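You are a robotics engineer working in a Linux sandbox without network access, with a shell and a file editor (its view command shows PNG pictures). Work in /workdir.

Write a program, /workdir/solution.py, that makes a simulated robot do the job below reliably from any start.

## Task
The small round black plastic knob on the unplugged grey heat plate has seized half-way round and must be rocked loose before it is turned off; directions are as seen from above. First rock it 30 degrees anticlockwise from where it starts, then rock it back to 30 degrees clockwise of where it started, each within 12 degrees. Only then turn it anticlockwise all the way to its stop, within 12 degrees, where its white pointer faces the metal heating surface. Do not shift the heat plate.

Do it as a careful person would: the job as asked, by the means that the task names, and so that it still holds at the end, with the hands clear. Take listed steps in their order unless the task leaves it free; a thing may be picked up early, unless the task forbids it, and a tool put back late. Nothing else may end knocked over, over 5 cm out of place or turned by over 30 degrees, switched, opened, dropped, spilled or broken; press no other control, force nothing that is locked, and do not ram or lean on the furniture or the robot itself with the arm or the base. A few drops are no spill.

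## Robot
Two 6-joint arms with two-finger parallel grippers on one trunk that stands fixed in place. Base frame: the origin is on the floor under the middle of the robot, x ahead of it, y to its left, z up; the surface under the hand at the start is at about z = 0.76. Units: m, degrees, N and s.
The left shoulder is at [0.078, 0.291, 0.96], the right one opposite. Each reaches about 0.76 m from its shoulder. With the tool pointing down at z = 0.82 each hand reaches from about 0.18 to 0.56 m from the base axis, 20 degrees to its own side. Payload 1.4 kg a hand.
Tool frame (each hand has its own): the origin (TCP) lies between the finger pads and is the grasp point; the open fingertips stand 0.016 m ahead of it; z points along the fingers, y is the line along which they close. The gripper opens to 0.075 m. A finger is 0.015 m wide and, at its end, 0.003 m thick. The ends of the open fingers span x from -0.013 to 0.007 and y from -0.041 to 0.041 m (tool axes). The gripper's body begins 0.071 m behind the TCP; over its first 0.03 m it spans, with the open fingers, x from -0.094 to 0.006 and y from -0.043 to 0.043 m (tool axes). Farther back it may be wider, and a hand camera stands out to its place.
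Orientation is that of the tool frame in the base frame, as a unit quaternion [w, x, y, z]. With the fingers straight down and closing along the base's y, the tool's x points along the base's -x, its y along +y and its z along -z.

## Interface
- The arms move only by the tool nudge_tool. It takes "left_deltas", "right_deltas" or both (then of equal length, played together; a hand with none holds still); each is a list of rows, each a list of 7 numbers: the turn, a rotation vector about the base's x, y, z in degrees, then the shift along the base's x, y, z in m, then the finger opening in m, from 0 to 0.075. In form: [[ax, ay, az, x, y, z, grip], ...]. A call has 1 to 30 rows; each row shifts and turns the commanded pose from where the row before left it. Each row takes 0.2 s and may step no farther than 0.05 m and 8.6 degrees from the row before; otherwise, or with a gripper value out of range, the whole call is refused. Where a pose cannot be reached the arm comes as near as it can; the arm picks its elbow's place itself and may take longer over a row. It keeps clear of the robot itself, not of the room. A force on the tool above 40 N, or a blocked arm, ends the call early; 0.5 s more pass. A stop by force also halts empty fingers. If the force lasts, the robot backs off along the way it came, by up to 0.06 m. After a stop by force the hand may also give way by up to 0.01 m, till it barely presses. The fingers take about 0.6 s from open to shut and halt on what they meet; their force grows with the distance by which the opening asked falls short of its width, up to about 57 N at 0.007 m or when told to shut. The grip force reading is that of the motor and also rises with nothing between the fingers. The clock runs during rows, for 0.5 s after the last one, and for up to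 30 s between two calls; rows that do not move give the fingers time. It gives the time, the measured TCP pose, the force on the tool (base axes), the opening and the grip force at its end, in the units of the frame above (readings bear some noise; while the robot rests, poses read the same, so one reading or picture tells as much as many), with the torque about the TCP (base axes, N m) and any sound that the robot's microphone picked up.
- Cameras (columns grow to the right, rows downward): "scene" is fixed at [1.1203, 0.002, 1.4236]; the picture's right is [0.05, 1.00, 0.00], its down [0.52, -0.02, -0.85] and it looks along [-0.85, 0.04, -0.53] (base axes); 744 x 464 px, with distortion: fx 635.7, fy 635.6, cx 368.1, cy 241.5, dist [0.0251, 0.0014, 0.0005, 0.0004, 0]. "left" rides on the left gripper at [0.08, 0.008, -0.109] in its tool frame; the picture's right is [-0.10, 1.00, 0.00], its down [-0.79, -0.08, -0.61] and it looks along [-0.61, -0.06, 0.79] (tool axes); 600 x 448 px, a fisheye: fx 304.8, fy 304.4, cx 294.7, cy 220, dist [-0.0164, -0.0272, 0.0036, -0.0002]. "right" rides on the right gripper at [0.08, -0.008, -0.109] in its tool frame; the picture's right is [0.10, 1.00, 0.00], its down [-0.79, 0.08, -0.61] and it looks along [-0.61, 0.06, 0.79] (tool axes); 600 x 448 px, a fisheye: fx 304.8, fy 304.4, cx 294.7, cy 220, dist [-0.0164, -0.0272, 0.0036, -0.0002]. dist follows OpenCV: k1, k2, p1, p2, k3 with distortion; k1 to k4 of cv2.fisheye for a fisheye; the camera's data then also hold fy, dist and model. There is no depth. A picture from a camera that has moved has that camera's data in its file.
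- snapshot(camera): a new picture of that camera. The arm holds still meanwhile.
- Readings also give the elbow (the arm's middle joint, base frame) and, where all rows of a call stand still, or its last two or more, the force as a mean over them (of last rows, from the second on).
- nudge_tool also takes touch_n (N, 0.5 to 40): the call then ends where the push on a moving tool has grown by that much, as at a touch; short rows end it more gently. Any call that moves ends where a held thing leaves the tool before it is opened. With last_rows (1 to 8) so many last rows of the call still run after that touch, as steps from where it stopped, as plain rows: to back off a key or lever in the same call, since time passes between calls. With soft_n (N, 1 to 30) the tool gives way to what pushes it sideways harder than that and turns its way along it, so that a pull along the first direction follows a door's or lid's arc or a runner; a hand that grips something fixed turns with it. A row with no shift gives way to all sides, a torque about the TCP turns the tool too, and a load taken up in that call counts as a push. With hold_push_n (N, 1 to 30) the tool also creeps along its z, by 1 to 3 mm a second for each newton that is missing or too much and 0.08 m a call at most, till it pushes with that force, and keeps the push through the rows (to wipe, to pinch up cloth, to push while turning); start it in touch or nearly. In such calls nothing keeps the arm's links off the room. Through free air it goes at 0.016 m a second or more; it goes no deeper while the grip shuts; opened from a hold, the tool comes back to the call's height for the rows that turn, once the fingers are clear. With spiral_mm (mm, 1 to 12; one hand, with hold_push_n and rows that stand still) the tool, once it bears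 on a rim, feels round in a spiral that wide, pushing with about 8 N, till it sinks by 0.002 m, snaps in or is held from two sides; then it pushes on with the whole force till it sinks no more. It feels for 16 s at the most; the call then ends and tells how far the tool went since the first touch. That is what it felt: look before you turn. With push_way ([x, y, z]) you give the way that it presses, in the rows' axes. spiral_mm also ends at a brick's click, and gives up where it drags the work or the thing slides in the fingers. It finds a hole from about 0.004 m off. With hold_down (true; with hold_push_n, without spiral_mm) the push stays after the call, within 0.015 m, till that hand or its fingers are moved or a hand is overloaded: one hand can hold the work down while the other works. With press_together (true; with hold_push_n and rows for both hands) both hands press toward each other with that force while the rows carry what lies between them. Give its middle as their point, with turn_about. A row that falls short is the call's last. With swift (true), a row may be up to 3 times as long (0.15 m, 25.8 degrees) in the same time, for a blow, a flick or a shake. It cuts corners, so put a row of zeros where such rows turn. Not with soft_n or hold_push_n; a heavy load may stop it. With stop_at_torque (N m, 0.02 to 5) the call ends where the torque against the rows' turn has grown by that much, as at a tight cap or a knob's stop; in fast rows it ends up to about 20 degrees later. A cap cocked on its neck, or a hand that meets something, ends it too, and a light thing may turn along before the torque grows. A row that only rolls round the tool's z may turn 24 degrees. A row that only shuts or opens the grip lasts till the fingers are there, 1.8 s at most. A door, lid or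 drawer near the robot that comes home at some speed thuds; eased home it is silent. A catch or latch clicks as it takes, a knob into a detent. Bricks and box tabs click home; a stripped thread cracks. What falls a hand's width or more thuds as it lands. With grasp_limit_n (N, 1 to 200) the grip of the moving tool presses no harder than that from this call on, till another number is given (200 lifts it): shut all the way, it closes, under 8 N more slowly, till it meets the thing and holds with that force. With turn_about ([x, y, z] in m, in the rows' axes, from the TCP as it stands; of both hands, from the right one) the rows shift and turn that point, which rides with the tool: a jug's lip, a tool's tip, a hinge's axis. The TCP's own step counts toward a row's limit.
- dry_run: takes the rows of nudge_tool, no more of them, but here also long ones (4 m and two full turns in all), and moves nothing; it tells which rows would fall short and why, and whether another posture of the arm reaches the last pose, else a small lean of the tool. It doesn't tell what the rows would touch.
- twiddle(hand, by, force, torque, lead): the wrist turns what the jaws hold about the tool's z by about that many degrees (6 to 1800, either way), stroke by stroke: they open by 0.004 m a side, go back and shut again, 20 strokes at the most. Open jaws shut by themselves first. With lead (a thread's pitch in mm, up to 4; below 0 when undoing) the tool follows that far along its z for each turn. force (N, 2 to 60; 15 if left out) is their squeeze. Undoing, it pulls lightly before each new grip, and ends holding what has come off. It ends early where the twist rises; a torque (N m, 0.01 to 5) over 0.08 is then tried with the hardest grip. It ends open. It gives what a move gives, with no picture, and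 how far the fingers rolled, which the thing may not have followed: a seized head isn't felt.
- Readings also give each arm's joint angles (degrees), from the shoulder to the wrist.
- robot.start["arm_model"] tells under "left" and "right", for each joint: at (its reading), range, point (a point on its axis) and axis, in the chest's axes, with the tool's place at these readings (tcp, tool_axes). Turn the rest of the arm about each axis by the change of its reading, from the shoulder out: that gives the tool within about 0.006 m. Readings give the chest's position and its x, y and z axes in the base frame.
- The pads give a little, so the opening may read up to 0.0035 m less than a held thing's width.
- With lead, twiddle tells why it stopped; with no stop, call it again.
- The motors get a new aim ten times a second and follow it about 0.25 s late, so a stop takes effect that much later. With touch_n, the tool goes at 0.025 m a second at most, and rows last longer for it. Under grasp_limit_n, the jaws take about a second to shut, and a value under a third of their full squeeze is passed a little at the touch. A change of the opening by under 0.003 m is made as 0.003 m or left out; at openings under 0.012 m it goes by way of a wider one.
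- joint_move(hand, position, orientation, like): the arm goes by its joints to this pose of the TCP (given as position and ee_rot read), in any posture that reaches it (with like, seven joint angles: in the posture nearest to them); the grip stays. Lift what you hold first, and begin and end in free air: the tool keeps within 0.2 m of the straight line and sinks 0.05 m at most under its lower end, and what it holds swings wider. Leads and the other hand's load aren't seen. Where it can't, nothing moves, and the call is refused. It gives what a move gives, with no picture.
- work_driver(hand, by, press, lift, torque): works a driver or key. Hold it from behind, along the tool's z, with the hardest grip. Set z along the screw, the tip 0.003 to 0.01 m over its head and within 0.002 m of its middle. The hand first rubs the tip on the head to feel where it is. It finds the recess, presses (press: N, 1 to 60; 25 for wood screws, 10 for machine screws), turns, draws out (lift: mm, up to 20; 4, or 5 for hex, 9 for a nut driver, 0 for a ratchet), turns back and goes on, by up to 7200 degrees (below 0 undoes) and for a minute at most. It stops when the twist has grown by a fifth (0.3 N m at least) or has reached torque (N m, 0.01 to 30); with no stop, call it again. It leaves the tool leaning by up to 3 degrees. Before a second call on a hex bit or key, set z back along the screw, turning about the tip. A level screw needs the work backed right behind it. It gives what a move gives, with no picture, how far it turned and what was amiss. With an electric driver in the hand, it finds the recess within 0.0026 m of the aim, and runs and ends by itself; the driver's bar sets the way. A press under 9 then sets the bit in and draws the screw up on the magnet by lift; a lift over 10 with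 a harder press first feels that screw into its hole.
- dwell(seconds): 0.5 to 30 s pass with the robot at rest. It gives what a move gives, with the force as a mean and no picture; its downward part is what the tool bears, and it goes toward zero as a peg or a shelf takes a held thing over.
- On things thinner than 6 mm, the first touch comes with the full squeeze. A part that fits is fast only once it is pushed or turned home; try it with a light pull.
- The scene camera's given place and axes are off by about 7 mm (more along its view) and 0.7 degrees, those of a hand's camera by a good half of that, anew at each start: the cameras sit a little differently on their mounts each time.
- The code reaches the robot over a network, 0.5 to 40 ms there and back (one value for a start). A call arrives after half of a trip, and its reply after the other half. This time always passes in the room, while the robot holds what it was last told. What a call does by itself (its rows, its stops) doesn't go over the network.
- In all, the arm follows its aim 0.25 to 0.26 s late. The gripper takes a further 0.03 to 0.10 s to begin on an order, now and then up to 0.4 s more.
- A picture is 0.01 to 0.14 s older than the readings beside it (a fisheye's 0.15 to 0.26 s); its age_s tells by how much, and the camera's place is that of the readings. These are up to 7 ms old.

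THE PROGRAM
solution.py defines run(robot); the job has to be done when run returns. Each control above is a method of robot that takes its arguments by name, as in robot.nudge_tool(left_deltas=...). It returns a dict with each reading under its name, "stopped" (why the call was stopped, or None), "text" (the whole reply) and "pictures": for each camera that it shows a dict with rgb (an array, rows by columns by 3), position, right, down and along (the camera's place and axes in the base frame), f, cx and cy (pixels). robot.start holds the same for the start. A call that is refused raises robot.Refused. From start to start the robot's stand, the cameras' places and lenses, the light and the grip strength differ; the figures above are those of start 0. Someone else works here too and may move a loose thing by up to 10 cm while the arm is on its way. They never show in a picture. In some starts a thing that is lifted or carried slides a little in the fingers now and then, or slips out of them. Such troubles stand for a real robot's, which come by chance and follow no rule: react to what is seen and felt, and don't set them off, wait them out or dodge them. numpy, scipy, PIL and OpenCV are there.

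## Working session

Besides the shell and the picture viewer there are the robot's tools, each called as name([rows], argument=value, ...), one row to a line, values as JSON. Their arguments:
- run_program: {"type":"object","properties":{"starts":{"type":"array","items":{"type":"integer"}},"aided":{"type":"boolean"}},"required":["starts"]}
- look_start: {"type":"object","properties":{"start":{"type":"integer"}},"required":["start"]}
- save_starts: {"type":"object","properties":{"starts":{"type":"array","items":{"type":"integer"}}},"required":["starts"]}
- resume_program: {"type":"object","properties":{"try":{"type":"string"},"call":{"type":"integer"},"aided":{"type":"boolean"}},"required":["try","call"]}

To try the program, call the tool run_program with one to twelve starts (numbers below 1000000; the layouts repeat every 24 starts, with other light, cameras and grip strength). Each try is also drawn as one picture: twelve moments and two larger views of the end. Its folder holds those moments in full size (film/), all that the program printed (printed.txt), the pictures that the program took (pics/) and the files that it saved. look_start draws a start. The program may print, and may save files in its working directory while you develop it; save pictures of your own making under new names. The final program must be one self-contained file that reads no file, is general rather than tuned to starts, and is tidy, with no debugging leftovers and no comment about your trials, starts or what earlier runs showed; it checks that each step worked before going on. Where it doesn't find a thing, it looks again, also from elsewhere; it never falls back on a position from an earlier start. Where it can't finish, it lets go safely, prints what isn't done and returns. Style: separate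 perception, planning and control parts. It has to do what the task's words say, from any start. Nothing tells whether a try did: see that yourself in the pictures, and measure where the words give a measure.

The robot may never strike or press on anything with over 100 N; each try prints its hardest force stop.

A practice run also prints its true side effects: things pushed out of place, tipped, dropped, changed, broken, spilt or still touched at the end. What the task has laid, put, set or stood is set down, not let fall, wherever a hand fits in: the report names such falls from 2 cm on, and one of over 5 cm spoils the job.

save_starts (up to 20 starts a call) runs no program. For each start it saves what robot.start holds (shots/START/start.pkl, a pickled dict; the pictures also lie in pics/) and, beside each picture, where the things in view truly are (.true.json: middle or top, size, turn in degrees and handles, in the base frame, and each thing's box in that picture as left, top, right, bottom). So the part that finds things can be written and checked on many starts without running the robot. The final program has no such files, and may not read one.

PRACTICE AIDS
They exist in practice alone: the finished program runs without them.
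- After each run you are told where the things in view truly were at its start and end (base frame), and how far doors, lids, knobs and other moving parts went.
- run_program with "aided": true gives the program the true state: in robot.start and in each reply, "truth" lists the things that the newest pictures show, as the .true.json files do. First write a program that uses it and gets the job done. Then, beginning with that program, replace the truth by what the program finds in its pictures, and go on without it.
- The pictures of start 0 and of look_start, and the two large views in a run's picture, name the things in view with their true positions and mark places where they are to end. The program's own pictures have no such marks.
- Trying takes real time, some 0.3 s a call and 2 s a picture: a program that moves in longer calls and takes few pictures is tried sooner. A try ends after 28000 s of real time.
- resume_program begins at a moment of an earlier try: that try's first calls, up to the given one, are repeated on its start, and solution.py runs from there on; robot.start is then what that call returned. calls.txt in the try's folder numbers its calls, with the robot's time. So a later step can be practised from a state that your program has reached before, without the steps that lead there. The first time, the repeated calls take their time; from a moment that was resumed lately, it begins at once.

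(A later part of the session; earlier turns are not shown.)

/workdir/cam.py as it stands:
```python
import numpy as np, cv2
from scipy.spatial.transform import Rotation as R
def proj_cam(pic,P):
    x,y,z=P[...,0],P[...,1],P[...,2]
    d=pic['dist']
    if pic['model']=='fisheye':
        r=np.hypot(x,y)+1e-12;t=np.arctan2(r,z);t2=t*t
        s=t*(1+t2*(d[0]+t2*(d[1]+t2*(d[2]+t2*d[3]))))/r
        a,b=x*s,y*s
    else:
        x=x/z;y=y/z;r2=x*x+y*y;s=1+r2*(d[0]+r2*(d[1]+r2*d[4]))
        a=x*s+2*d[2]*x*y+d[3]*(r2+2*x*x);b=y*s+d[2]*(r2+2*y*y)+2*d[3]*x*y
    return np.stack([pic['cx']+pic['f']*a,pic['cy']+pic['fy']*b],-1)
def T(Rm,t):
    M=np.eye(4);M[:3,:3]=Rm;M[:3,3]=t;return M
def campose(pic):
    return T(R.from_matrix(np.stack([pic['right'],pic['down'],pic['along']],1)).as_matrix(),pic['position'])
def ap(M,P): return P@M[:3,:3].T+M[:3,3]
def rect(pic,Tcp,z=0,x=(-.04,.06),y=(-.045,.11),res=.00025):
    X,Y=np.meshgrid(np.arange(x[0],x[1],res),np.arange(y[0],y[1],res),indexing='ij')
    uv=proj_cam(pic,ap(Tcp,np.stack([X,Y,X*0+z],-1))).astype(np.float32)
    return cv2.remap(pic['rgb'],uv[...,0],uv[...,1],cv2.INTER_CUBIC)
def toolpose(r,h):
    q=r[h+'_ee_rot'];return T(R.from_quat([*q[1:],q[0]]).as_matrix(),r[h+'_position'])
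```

View /workdir/v/b.png

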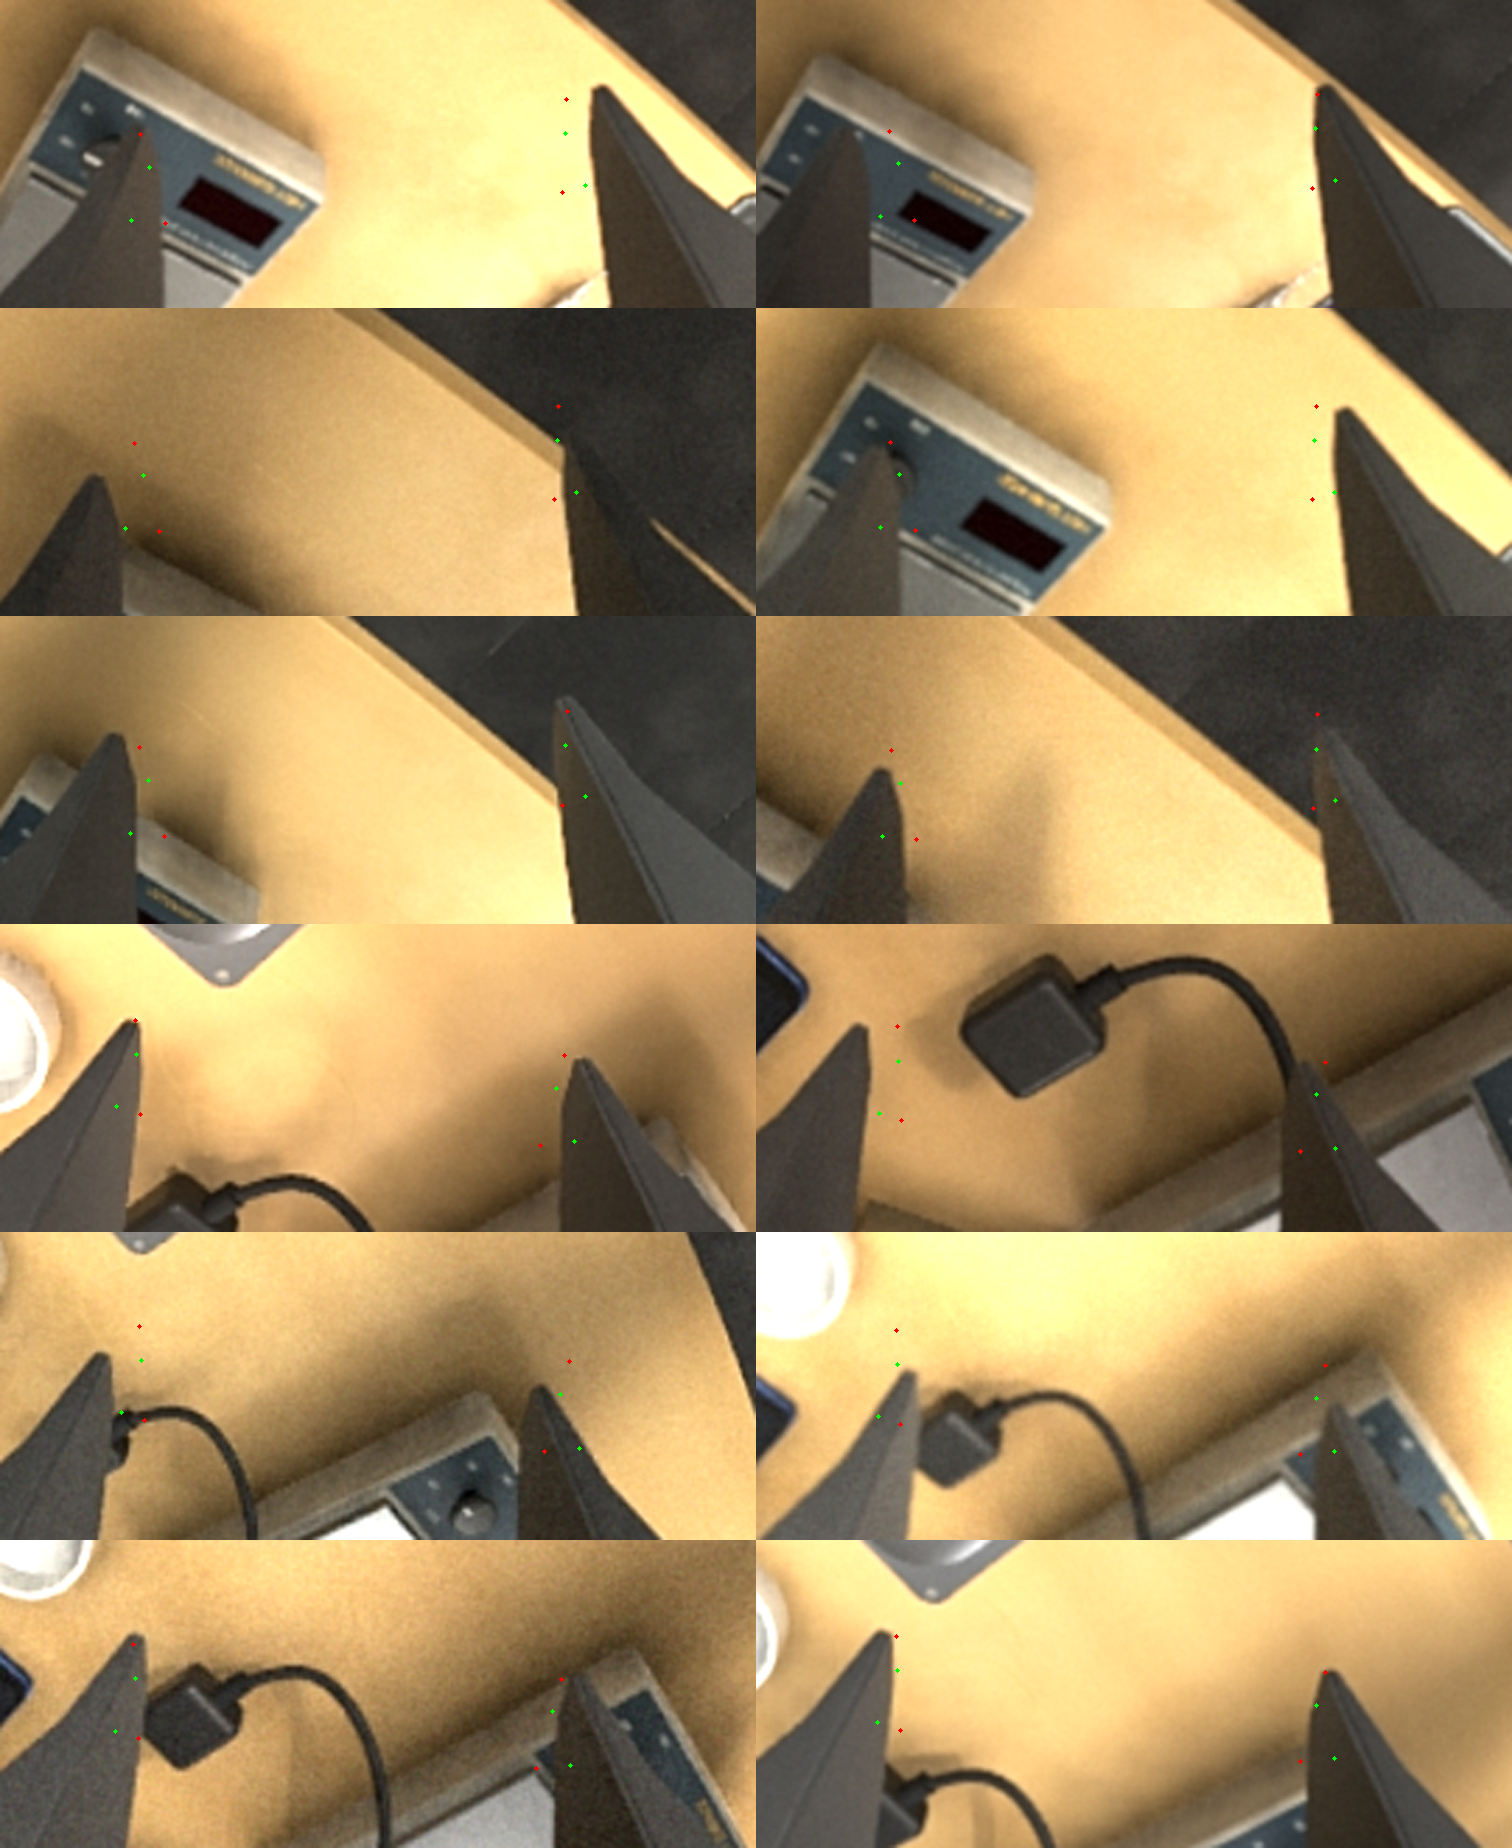

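```bash
cd /workdir; python -c "
import cv2,numpy as np
ims=[]
for n in ['013_left','020_left']:
    im=cv2.imread(f'runs/003_start0/pics/{n}.png')[160:350,110:510]
    im=cv2.resize((255*(im/255.)**.55).astype(np.uint8),None,fx=4,fy=4,interpolation=cv2.INTER_CUBIC);ims.append(im)
cv2.imwrite('v/a.png',np.vstack(ims))
"
```

```text
(no output)
```

View /workdir/v/a.png

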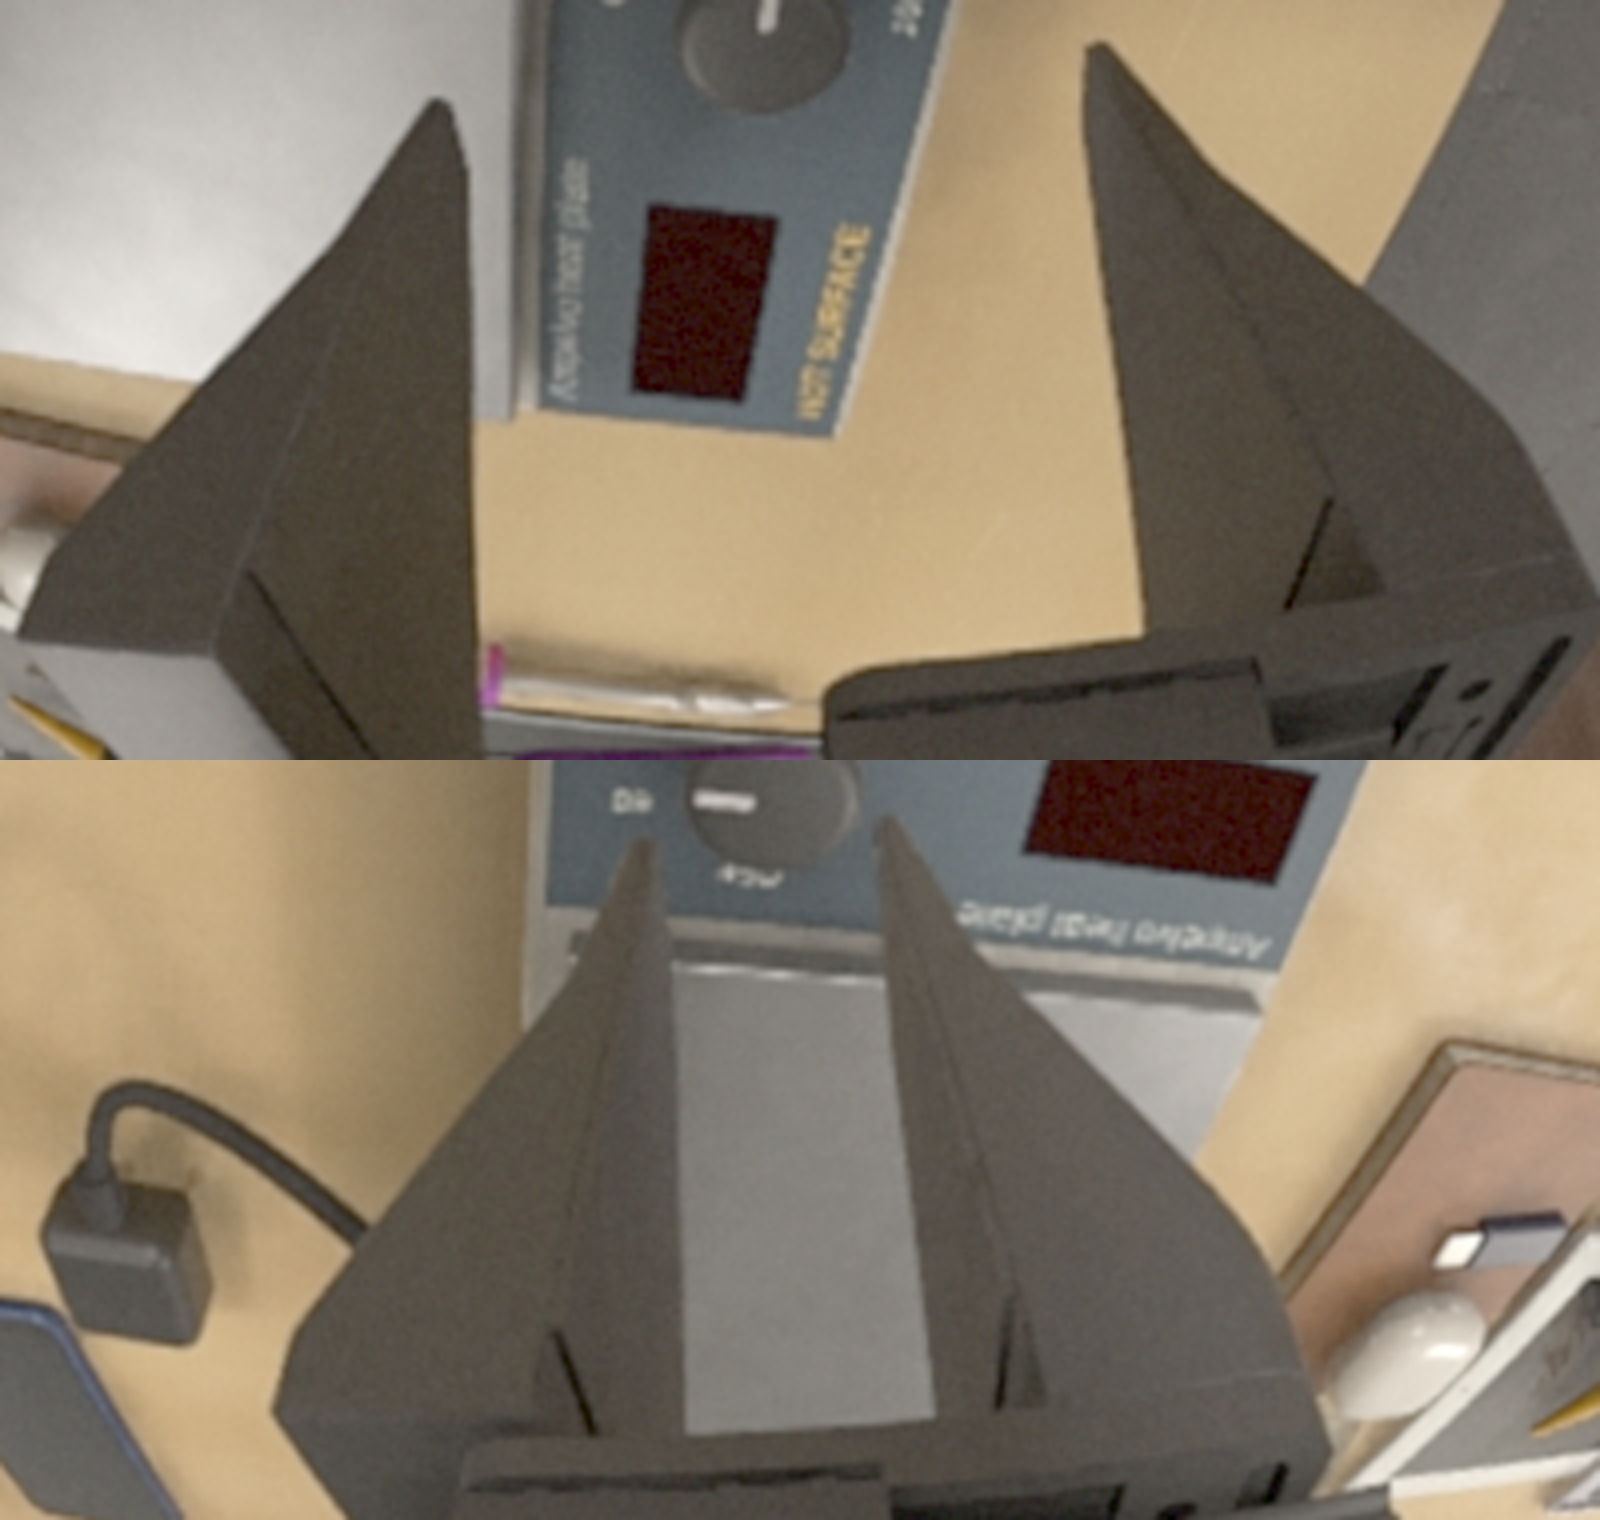

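```bash
cd /workdir; cat > fing.py <<'E'
from cam import *
import pickle
from scipy.optimize import least_squares
from scipy.ndimage import map_coordinates, gaussian_filter1d
def upd(M,v): return T(R.from_rotvec(v[:3]).as_matrix()@M[:3,:3],M[:3,3]+v[3:])
NOM={'left':T(R.from_euler('xyz',[-37.72,0,95.55],degrees=True).as_matrix(),[.08,.008,-.11]),'right':T(R.from_euler('xyz',[-37.72,0,84.45],degrees=True).as_matrix(),[.08,-.008,-.11])}
L=pickle.load(open('runs/003_start0/log.pkl','rb'))
pic=L[4]['pictures']['left']
obs={'A':[(477,690),(1143,625),(686,670),(935,650)],'B':[(467,175),(1085,118),(668,145),(882,125)],'C':[(450,103),(1088,46),(657,82),(877,60)],'D':[(431,100),(1107,42),(637,78),(895,57)],'E':[(335,245),(1220,170),(565,215),(985,180)],'F':[(52,555),(1510,425),(297,575),(1255,480)],'H':[(247,570),(1332,495),(555,570),(1015,532)]}
def place(V,s,w): return np.stack([V[...,0],s*(V[...,1]+w/2),V[...,2]],-1)
def f(x):
    M=np.linalg.inv(upd(NOM['left'],x[:6]));V=x[6:].reshape(-1,3);r=[x[:3]/.007,x[3:6]/.003,V[[0,1,2,6],1]/.0001]
    for v,(k,o) in zip(V,obs.items()):
        for (s,w),u in zip([(-1,.075),(1,.075),(-1,.025),(1,.025)],o):
            r.append((proj_cam(pic,ap(M,place(v,s,w)))-((np.array(u)+.5)/4-.5+[110,160]))*([1,.1] if k=='A' else 1))
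    return np.concatenate(r)
s=least_squares(f,np.zeros(6+21),x_scale='jac');print((s.x*1000).round(1).reshape(-1,3),abs(s.fun).max())
V=s.x[6:].reshape(-1,3)[:6];V[:3,1]=0
NS=[14,5,1,7,10]
def samples(V,w):
    P=[];D=[]
    for sd in(-1,1):
        W=place(V,sd,w)
        for a,b,n in zip(W,W[1:],NS):
            t=((np.arange(n)+.5)/n)[:,None]*(.85 if n==10 else 1);P.append(a+t*(b-a));D.append(np.tile((b-a)*sd,(n,1)))
    return np.vstack(P),np.vstack(D)
def geom(pic,M,V,w):
    P,D=samples(V,w);Mi=np.linalg.inv(M)
    u=proj_cam(pic,ap(Mi,P));t=proj_cam(pic,ap(Mi,P+D*1e-2))-u
    n=np.stack([t[:,1],-t[:,0]],1);return u,n/np.linalg.norm(n,axis=1)[:,None]
def measure(pic,M,V,w,reach):
    u,n=geom(pic,M,V,w);g=pic['rgb'].astype(np.float32).mean(2)
    s=np.arange(-reach-2,reach+2.01,.25)
    q=u[:,None]+n[:,None]*s[None,:,None]
    d=gaussian_filter1d(map_coordinates(g,[q[...,1],q[...,0]],order=1),2.5,axis=1,order=1)*4
    i=np.argmax(d[:,8:-8],1)+8;r=np.arange(len(i));a,b,c=d[r,i-1],d[r,i],d[r,i+1]
    ok=(b>=a)&(b>=c)&(b>5);off=s[i]+.125*(a-c)/(a-2*b+c-1e-9)
    return u+n*np.where(ok,off,0)[:,None],n,ok
def res(pic,M,V,w,ms): return ((proj_cam(pic,ap(np.linalg.inv(M),samples(V,w)[0]))-ms[0])*ms[1]).sum(1)[ms[2]]
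def coarse(pics,h,V):
    best=(-1e9,)
    G=[]
    for p,w in pics:
        g=cv2.GaussianBlur(np.log(p['rgb'].astype(np.float32).mean(2)+10),(0,0),2);gy,gx=np.gradient(g);m=np.hypot(gx,gy)+.02;G.append((gx/m,gy/m))
    a=np.arange(-.009,.0091,.001);S=np.stack(np.meshgrid(a,a,a),-1).reshape(-1,3);sc=0
    for (p,w),(gx,gy) in zip(pics,G):
        _,n=geom(p,NOM[h],V,w);u=np.rint(proj_cam(p,ap(np.linalg.inv(NOM[h]),samples(V,w)[0][None]-S[:,None]))).astype(int)
        sc=sc+(gx[u[...,1],u[...,0]]*n[:,0]+gy[u[...,1],u[...,0]]*n[:,1]).mean(1)
    return np.r_[0,0,0,S[np.argmax(sc)]]
sets=[]
ws=[.075]*6+[.05,.0252]
sets.append(['left',[(L[i]['pictures']['left'],ws[i]) for i in (3,4,5,6,7,6,7)]])
sets.append(['right',[(L[i+11]['pictures']['right'],ws[i]) for i in (3,4,5,6,7,6,7)]])
for s in range(1,40):
    d=pickle.load(open(f'shots/{s}/start.pkl','rb'))
    for h in NOM: sets.append([h,[(d['pictures'][h],.075)]])
PR=np.r_[[.25/.007]*3,[.25/.004]*3]
def fit(h,pics,x,V,reaches):
    for reach in reaches:
        ms=[measure(p,upd(NOM[h],x),V,w,reach) for p,w in pics]
        s=least_squares(lambda x:np.concatenate([res(p,upd(NOM[h],x),V,w,m) for (p,w),m in zip(pics,ms)]+[x*PR]),x,loss='cauchy',f_scale=reach/3,x_scale='jac');x=s.x
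    return x,ms
X=[fit(h,p,coarse(p,h,V),V,(4,2)) for h,p in sets]
free=[i for i in range(18) if i not in(1,4,7)]
V0=V.copy()
for it in range(6):
    H=np.eye(15)*(.25/.003)**2;b=H@(V-V0).ravel()[free];keep=[];allr=[]
    for (h,pics),(x,ms) in zip(sets,X):
        def F(z):
            W=V.copy().ravel();W[free]+=z[6:]
            return np.concatenate([res(p,upd(NOM[h],x+z[:6]),W.reshape(-1,3),w,m) for (p,w),m in zip(pics,ms)]+[(x+z[:6])*PR])
        r=F(np.zeros(21));J=np.stack([(F(e*1e-6)-r)/1e-6 for e in np.eye(21)],1);wt=1/(1+(r/.4)**2);wt[-6:]=1
        A=J.T@(J*wt[:,None]);g=J.T@(wt*r);Ai=np.linalg.inv(A[:6,:6])
        H+=A[6:,6:]-A[6:,:6]@Ai@A[:6,6:];b+=g[6:]-A[6:,:6]@Ai@g[:6];keep.append((Ai,A[:6,6:],g[:6]));allr.append(r[:-6])
    dv=-np.linalg.solve(H,b);W=V.ravel().copy();W[free]+=dv;V=W.reshape(-1,3)
    X=[fit(h,p,x-Ai@(g+B@dv),V,(2,)) for (h,p),(x,_),(Ai,B,g) in zip(sets,X,keep)]
    print(np.median(abs(np.concatenate(allr))))
print((V*1000).round(2).tolist())
A=np.array([x for x,_ in X])*np.r_[[57.3]*3,[1000]*3]
print(A[::2].mean(0).round(2),A[1::2].mean(0).round(2),A.std(0).round(2),abs(A).max(0).round(2));print(A[:14].round(2))
E
time python fing.py
```

```text
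[[ -6.7  -0.    5.8]
 [  0.   -4.4  -0. ]
 [-33.4   0.1 -37.9]
 [  1.7   0.   10.9]
 [ 10.9   0.   11.4]
 [ 10.9   2.5  12.3]
 [  9.1   8.7 -11.8]
 [ 10.7  23.8 -55.1]
 [ 18.4   0.4 -62.7]] 8.414666901722512
0.3653773705287258
0.20700539968444268
0.16773982050962621
0.1614783053036894
0.1573094537412301
0.1553203803454445
[[-43.16, 0.0, -40.7], [-5.99, 0.0, 13.88], [9.52, 0.0, 14.33], [8.02, 2.98, 8.81], [7.95, 7.06, -13.65], [8.51, 25.81, -60.04]]
[-0.1   0.09  0.22  0.6   0.1  -0.12] [-0.35 -0.05 -0.62  0.4  -1.6   0.5 ] [0.37 0.3  0.55 3.14 3.13 3.86] [ 1.25  0.84  1.45  8.53  8.16 10.46]
[[-0.08 -0.3   0.23 -3.24 -4.    2.34]
 [-0.06  0.39  0.13 -2.15 -0.58 -0.35]
 [ 0.09  0.07  0.45 -7.36  3.45  6.75]
 [-0.25  0.08 -0.37  0.99  3.73 -1.78]
 [-0.22 -0.08  0.75 -1.76  2.89 10.46]
 [-0.51  0.38 -0.06  4.26  4.1  -2.65]
 [ 0.17  0.56  0.41 -4.36 -0.32  4.34]
 [ 0.56 -0.84 -0.14  7.63 -3.65  3.75]
 [-0.2   0.51 -0.08 -0.52  0.95  2.09]
 [-0.05 -0.27 -0.9   0.61 -2.37 -2.55]
 [-1.19  0.82 -0.1   1.24 -2.16 -2.59]
 [-0.42 -0.18 -1.   -1.02 -2.03 -0.99]
 [ 0.23  0.06  0.08  1.78  1.   -4.37]
 [-0.65  0.14 -0.49  4.58 -1.7   0.77]]
real	0m15.678s
user	0m14.891s
sys	0m0.980s
```

```bash
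cd /workdir; cat >> fing.py <<'E'
ims=[]
for si,pi in((0,1),(0,4),(1,1),(1,4)):
    h,pics=sets[si];p,w=pics[pi];x=X[si][0]
    im=cv2.resize((255*(p['rgb'][160:330,110:510,::-1]/255.)**.55).astype(np.uint8),None,fx=4,fy=4,interpolation=cv2.INTER_CUBIC)
    u,n=geom(p,upd(NOM[h],x),V,w)
    ms=measure(p,upd(NOM[h],x),V,w,4)
    print(h,w,np.where(ms[2],((ms[0]-u)*n).sum(1),np.nan).round(1).reshape(2,-1))
E
sed -i 's/,abs(s.fun).max())/,s.fun[10:].round(1).reshape(-1,8))/' fing.py; sed -i '1a np.set_printoptions(linewidth=250,suppress=True)' fing.py; python fing.py | sed -n '9,16p;38,60p'
```

```text
 [ 18.4   0.4 -62.7]] [[-0.5 -0.4  1.2 -0.   2.3 -0.1 -2.3  0. ]
 [-0.8 -1.5 -0.7 -0.8 -0.5  1.1 -1.3  1.4]
 [-0.7  0.1 -0.7 -0.  -0.4 -0.2 -1.   0.4]
 [-0.5  0.5 -0.9 -0.3 -0.6  0.3 -0.3 -0.3]
 [-0.4 -0.9 -0.8 -1.3 -1.   1.3 -0.6  1. ]
 [ 2.4 -0.7  5.1  3.5  4.3 -4.8  2.6  1. ]
 [-3.3  0.6  2.2 -1.2  5.9 -0.7 -8.4  1.5]]
0.3653773705287258
left 0.075 [[-0.1 -0.4  0.2  0.1  0.  -0.1 -0.   0.1  0.3  0.4  0.3 -0.1 -0.6 -0.8 -0.3 -0.  -0.   0.1 -3.1 -0.1 -0.2 -0.2 -0.1 -0.2 -0.2 -0.1 -0.2 -0.1 -0.1 -0.2 -0.3 -0.1 -0.1 -0.3 -0.3 -0.1  nan]
 [ nan -0.3 -0.5 -0.1 -0.2 -0.2  0.1 -0.1 -0.   0.3  0.5  0.1 -0.1 -0.7 -0.2  0.2  0.2 -0.2  nan  0.1 -0.1 -0.1 -0.3 -0.2 -0.1 -0.3 -0.3 -0.2 -0.2 -0.2 -0.2 -0.2 -0.5 -0.1 -0.1 -0.1 -1. ]]
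left 0.0252 [[ nan -2.5 -2.  -1.6 -1.4 -1.  -0.8 -0.8 -0.6 -0.   0.2  0.1 -0.3  nan -1.   nan  nan  nan  nan  nan -0.6 -0.5  nan -0.2  0.1  3.5  0.4  0.2  0.1  0.   0.4  0.3  0.4  0.3  0.3  nan  0.3]
 [ nan -2.9 -2.8 -2.3 -1.8 -1.2 -1.  -0.5 -0.2  0.   0.5  0.2  nan  nan  nan  nan -0.8  0.8  4.   0.1 -0.   0.2  0.4  0.7  0.1  0.2  3.6  0.1  nan  0.4  0.3  0.3  0.3  0.3  0.5  0.5 -0.2]]
right 0.075 [[ nan -1.  -0.7 -0.7 -0.5 -0.1  0.1 -0.   0.   0.6  0.6  0.1 -0.  -0.2 -0.1  0.   0.1  0.2  nan  0.1 -0.  -0.2 -0.1 -0.1 -0.1  0.3 -0.1 -0.1 -0.3 -0.2 -0.1 -0.1  2.5 -0.1 -0.3 -0.6 -0.9]
 [ 0.1  0.5  0.4  0.3  0.2  0.3  0.3  0.4  0.2  0.1  0.3  nan  nan  nan  nan  nan -0.2 -0.1  nan -0.5 -0.3  0.   0.   0.1  0.2  1.  -0.2  0.  -0.1 -0.1 -0.1 -0.1 -0.1 -0.1 -0.2 -0.2  0.1]]
right 0.0252 [[ nan -3.4 -2.9 -2.5 -2.1 -1.6 -1.1 -0.6 -0.2  0.2  0.7  0.2  0.5 -0.2 -1.8 -1.   nan -0.5  nan -0.   nan  nan  0.3  4.   nan  0.3  0.2  0.1 -0.1  0.1  0.2  0.2  0.1  0.3  0.5  0.5  3.6]
 [ nan -2.1 -1.8 -1.6 -1.4 -1.1 -0.8 -0.5 -0.2  0.   0.2  0.3 -0.1 -0.4  nan -0.2  0.4  0.2  nan -0.4 -0.   0.1 -0.3  0.   0.5  1.  -0.1  0.   nan  0.3  0.1  0.   0.2  0.2  0.   0.   0.2]]
```

```bash
cd /workdir; cat > solution.py <<'E'
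import numpy as np, pickle
from scipy.spatial.transform import Rotation as R
LOG=[]
def rot(q): return R.from_quat([q[1],q[2],q[3],q[0]])
DOWN=R.from_matrix(np.diag([-1.,1,-1]))
def run(robot):
    st={'r':robot.start}
    k=[t for t in robot.start['truth'] if t['name']=='heat plate dial'][0]
    K=np.array(k['pivot'])
    def show(h,r): print(h,r['clock'],r[h+'_position'],r[h+'_joint angles'],r.get(h+'_mean force'),r[h+'_torque'],r['stopped'])
    def go(h,p,yaw,g,lean=0,**kw):
        r=st['r'];p0=np.array(r[h+'_position']);R0=rot(r[h+'_ee_rot'])
        R1=R.from_euler('z',yaw,degrees=True)*R.from_euler('y',-lean,degrees=True)*DOWN
        rv=np.degrees((R1*R0.inv()).as_rotvec());d=np.array(p)-p0
        n=int(max(2,np.ceil(np.linalg.norm(d)/0.02),np.ceil(np.linalg.norm(rv)/6)))
        r=robot.nudge_tool(**{h+'_deltas':[list(rv/n)+list(d/n)+[g]]*n+[[0]*6+[g]]*3},**kw)
        st['r']=r
        print('go',np.round(p,4),round(yaw),g,end=' ');show(h,r)
    def step(h,d,g=.075):
        st['r']=robot.nudge_tool(**{h+'_deltas':[[0,0,0]+list(d)+[g]]+[[0]*6+[g]]*2});print('step',d,end=' ');show(h,st['r'])
    def snap(c,tag):
        r=robot.snapshot(camera=c);LOG.append(dict(tag=tag,cam=c,pic=r['pictures'][c],read={k:v for k,v in st['r'].items() if k not in('pictures','truth')},K=K))
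    go('right',[0.27,-0.2,1.0],0,0.075)
    for h in ['left','right']:
        sy=.3 if h=='left' else -.3
        az=np.degrees(np.arctan2(K[1]-sy,K[0]-.06))
        go(h,K+[0,0,.11],az,.075,15);snap(h,'high')
        if h=='left':
            print(robot.dry_run(left_deltas=[[0,0,0,0,0,-.05,.075],[0,0,60,0,0,0,.075]]))
            print(robot.dry_run(left_deltas=[[0,0,0,0.3,0,-.05,.075],[0,0,60,0,0,0,.075]]))
        for a in (0,30,60,30,0,-30,-60,-30,0):
            go(h,K+[0,0,.055],az+a,.075,15);snap(h,'turn')
        for ax in (2,0,1):
            for s in (1,1,1,1,-1,-1,-1,-1,-1,-1):
                step(h,np.eye(3)[ax]*.002*s)
        P=K+[.03+.02,-.03+.02,.06]
        for g in (.075,.06,.045,.03):
            go(h,P,-40 if h=='left' else -25,g,12);snap(h,'finger')
        P=K+[-.045+.0,.045-.0,.05]
        for g in (.075,.05,.03):
            go(h,P,35,g,0);snap(h,'finger')
        go(h,K+[-.05,0,.13],az,0.075,15)
        go(h,[0.27,0.2 if h=='left' else -0.2,1.0],0,0.075)
    go('left',[.33,.1,.88],0,.03,0)
    go('right',[.33,-.06,.93],90,.075,30);snap('right','side')
    pickle.dump(LOG,open('log.pkl','wb'))
E
```

```text
(no output)
```

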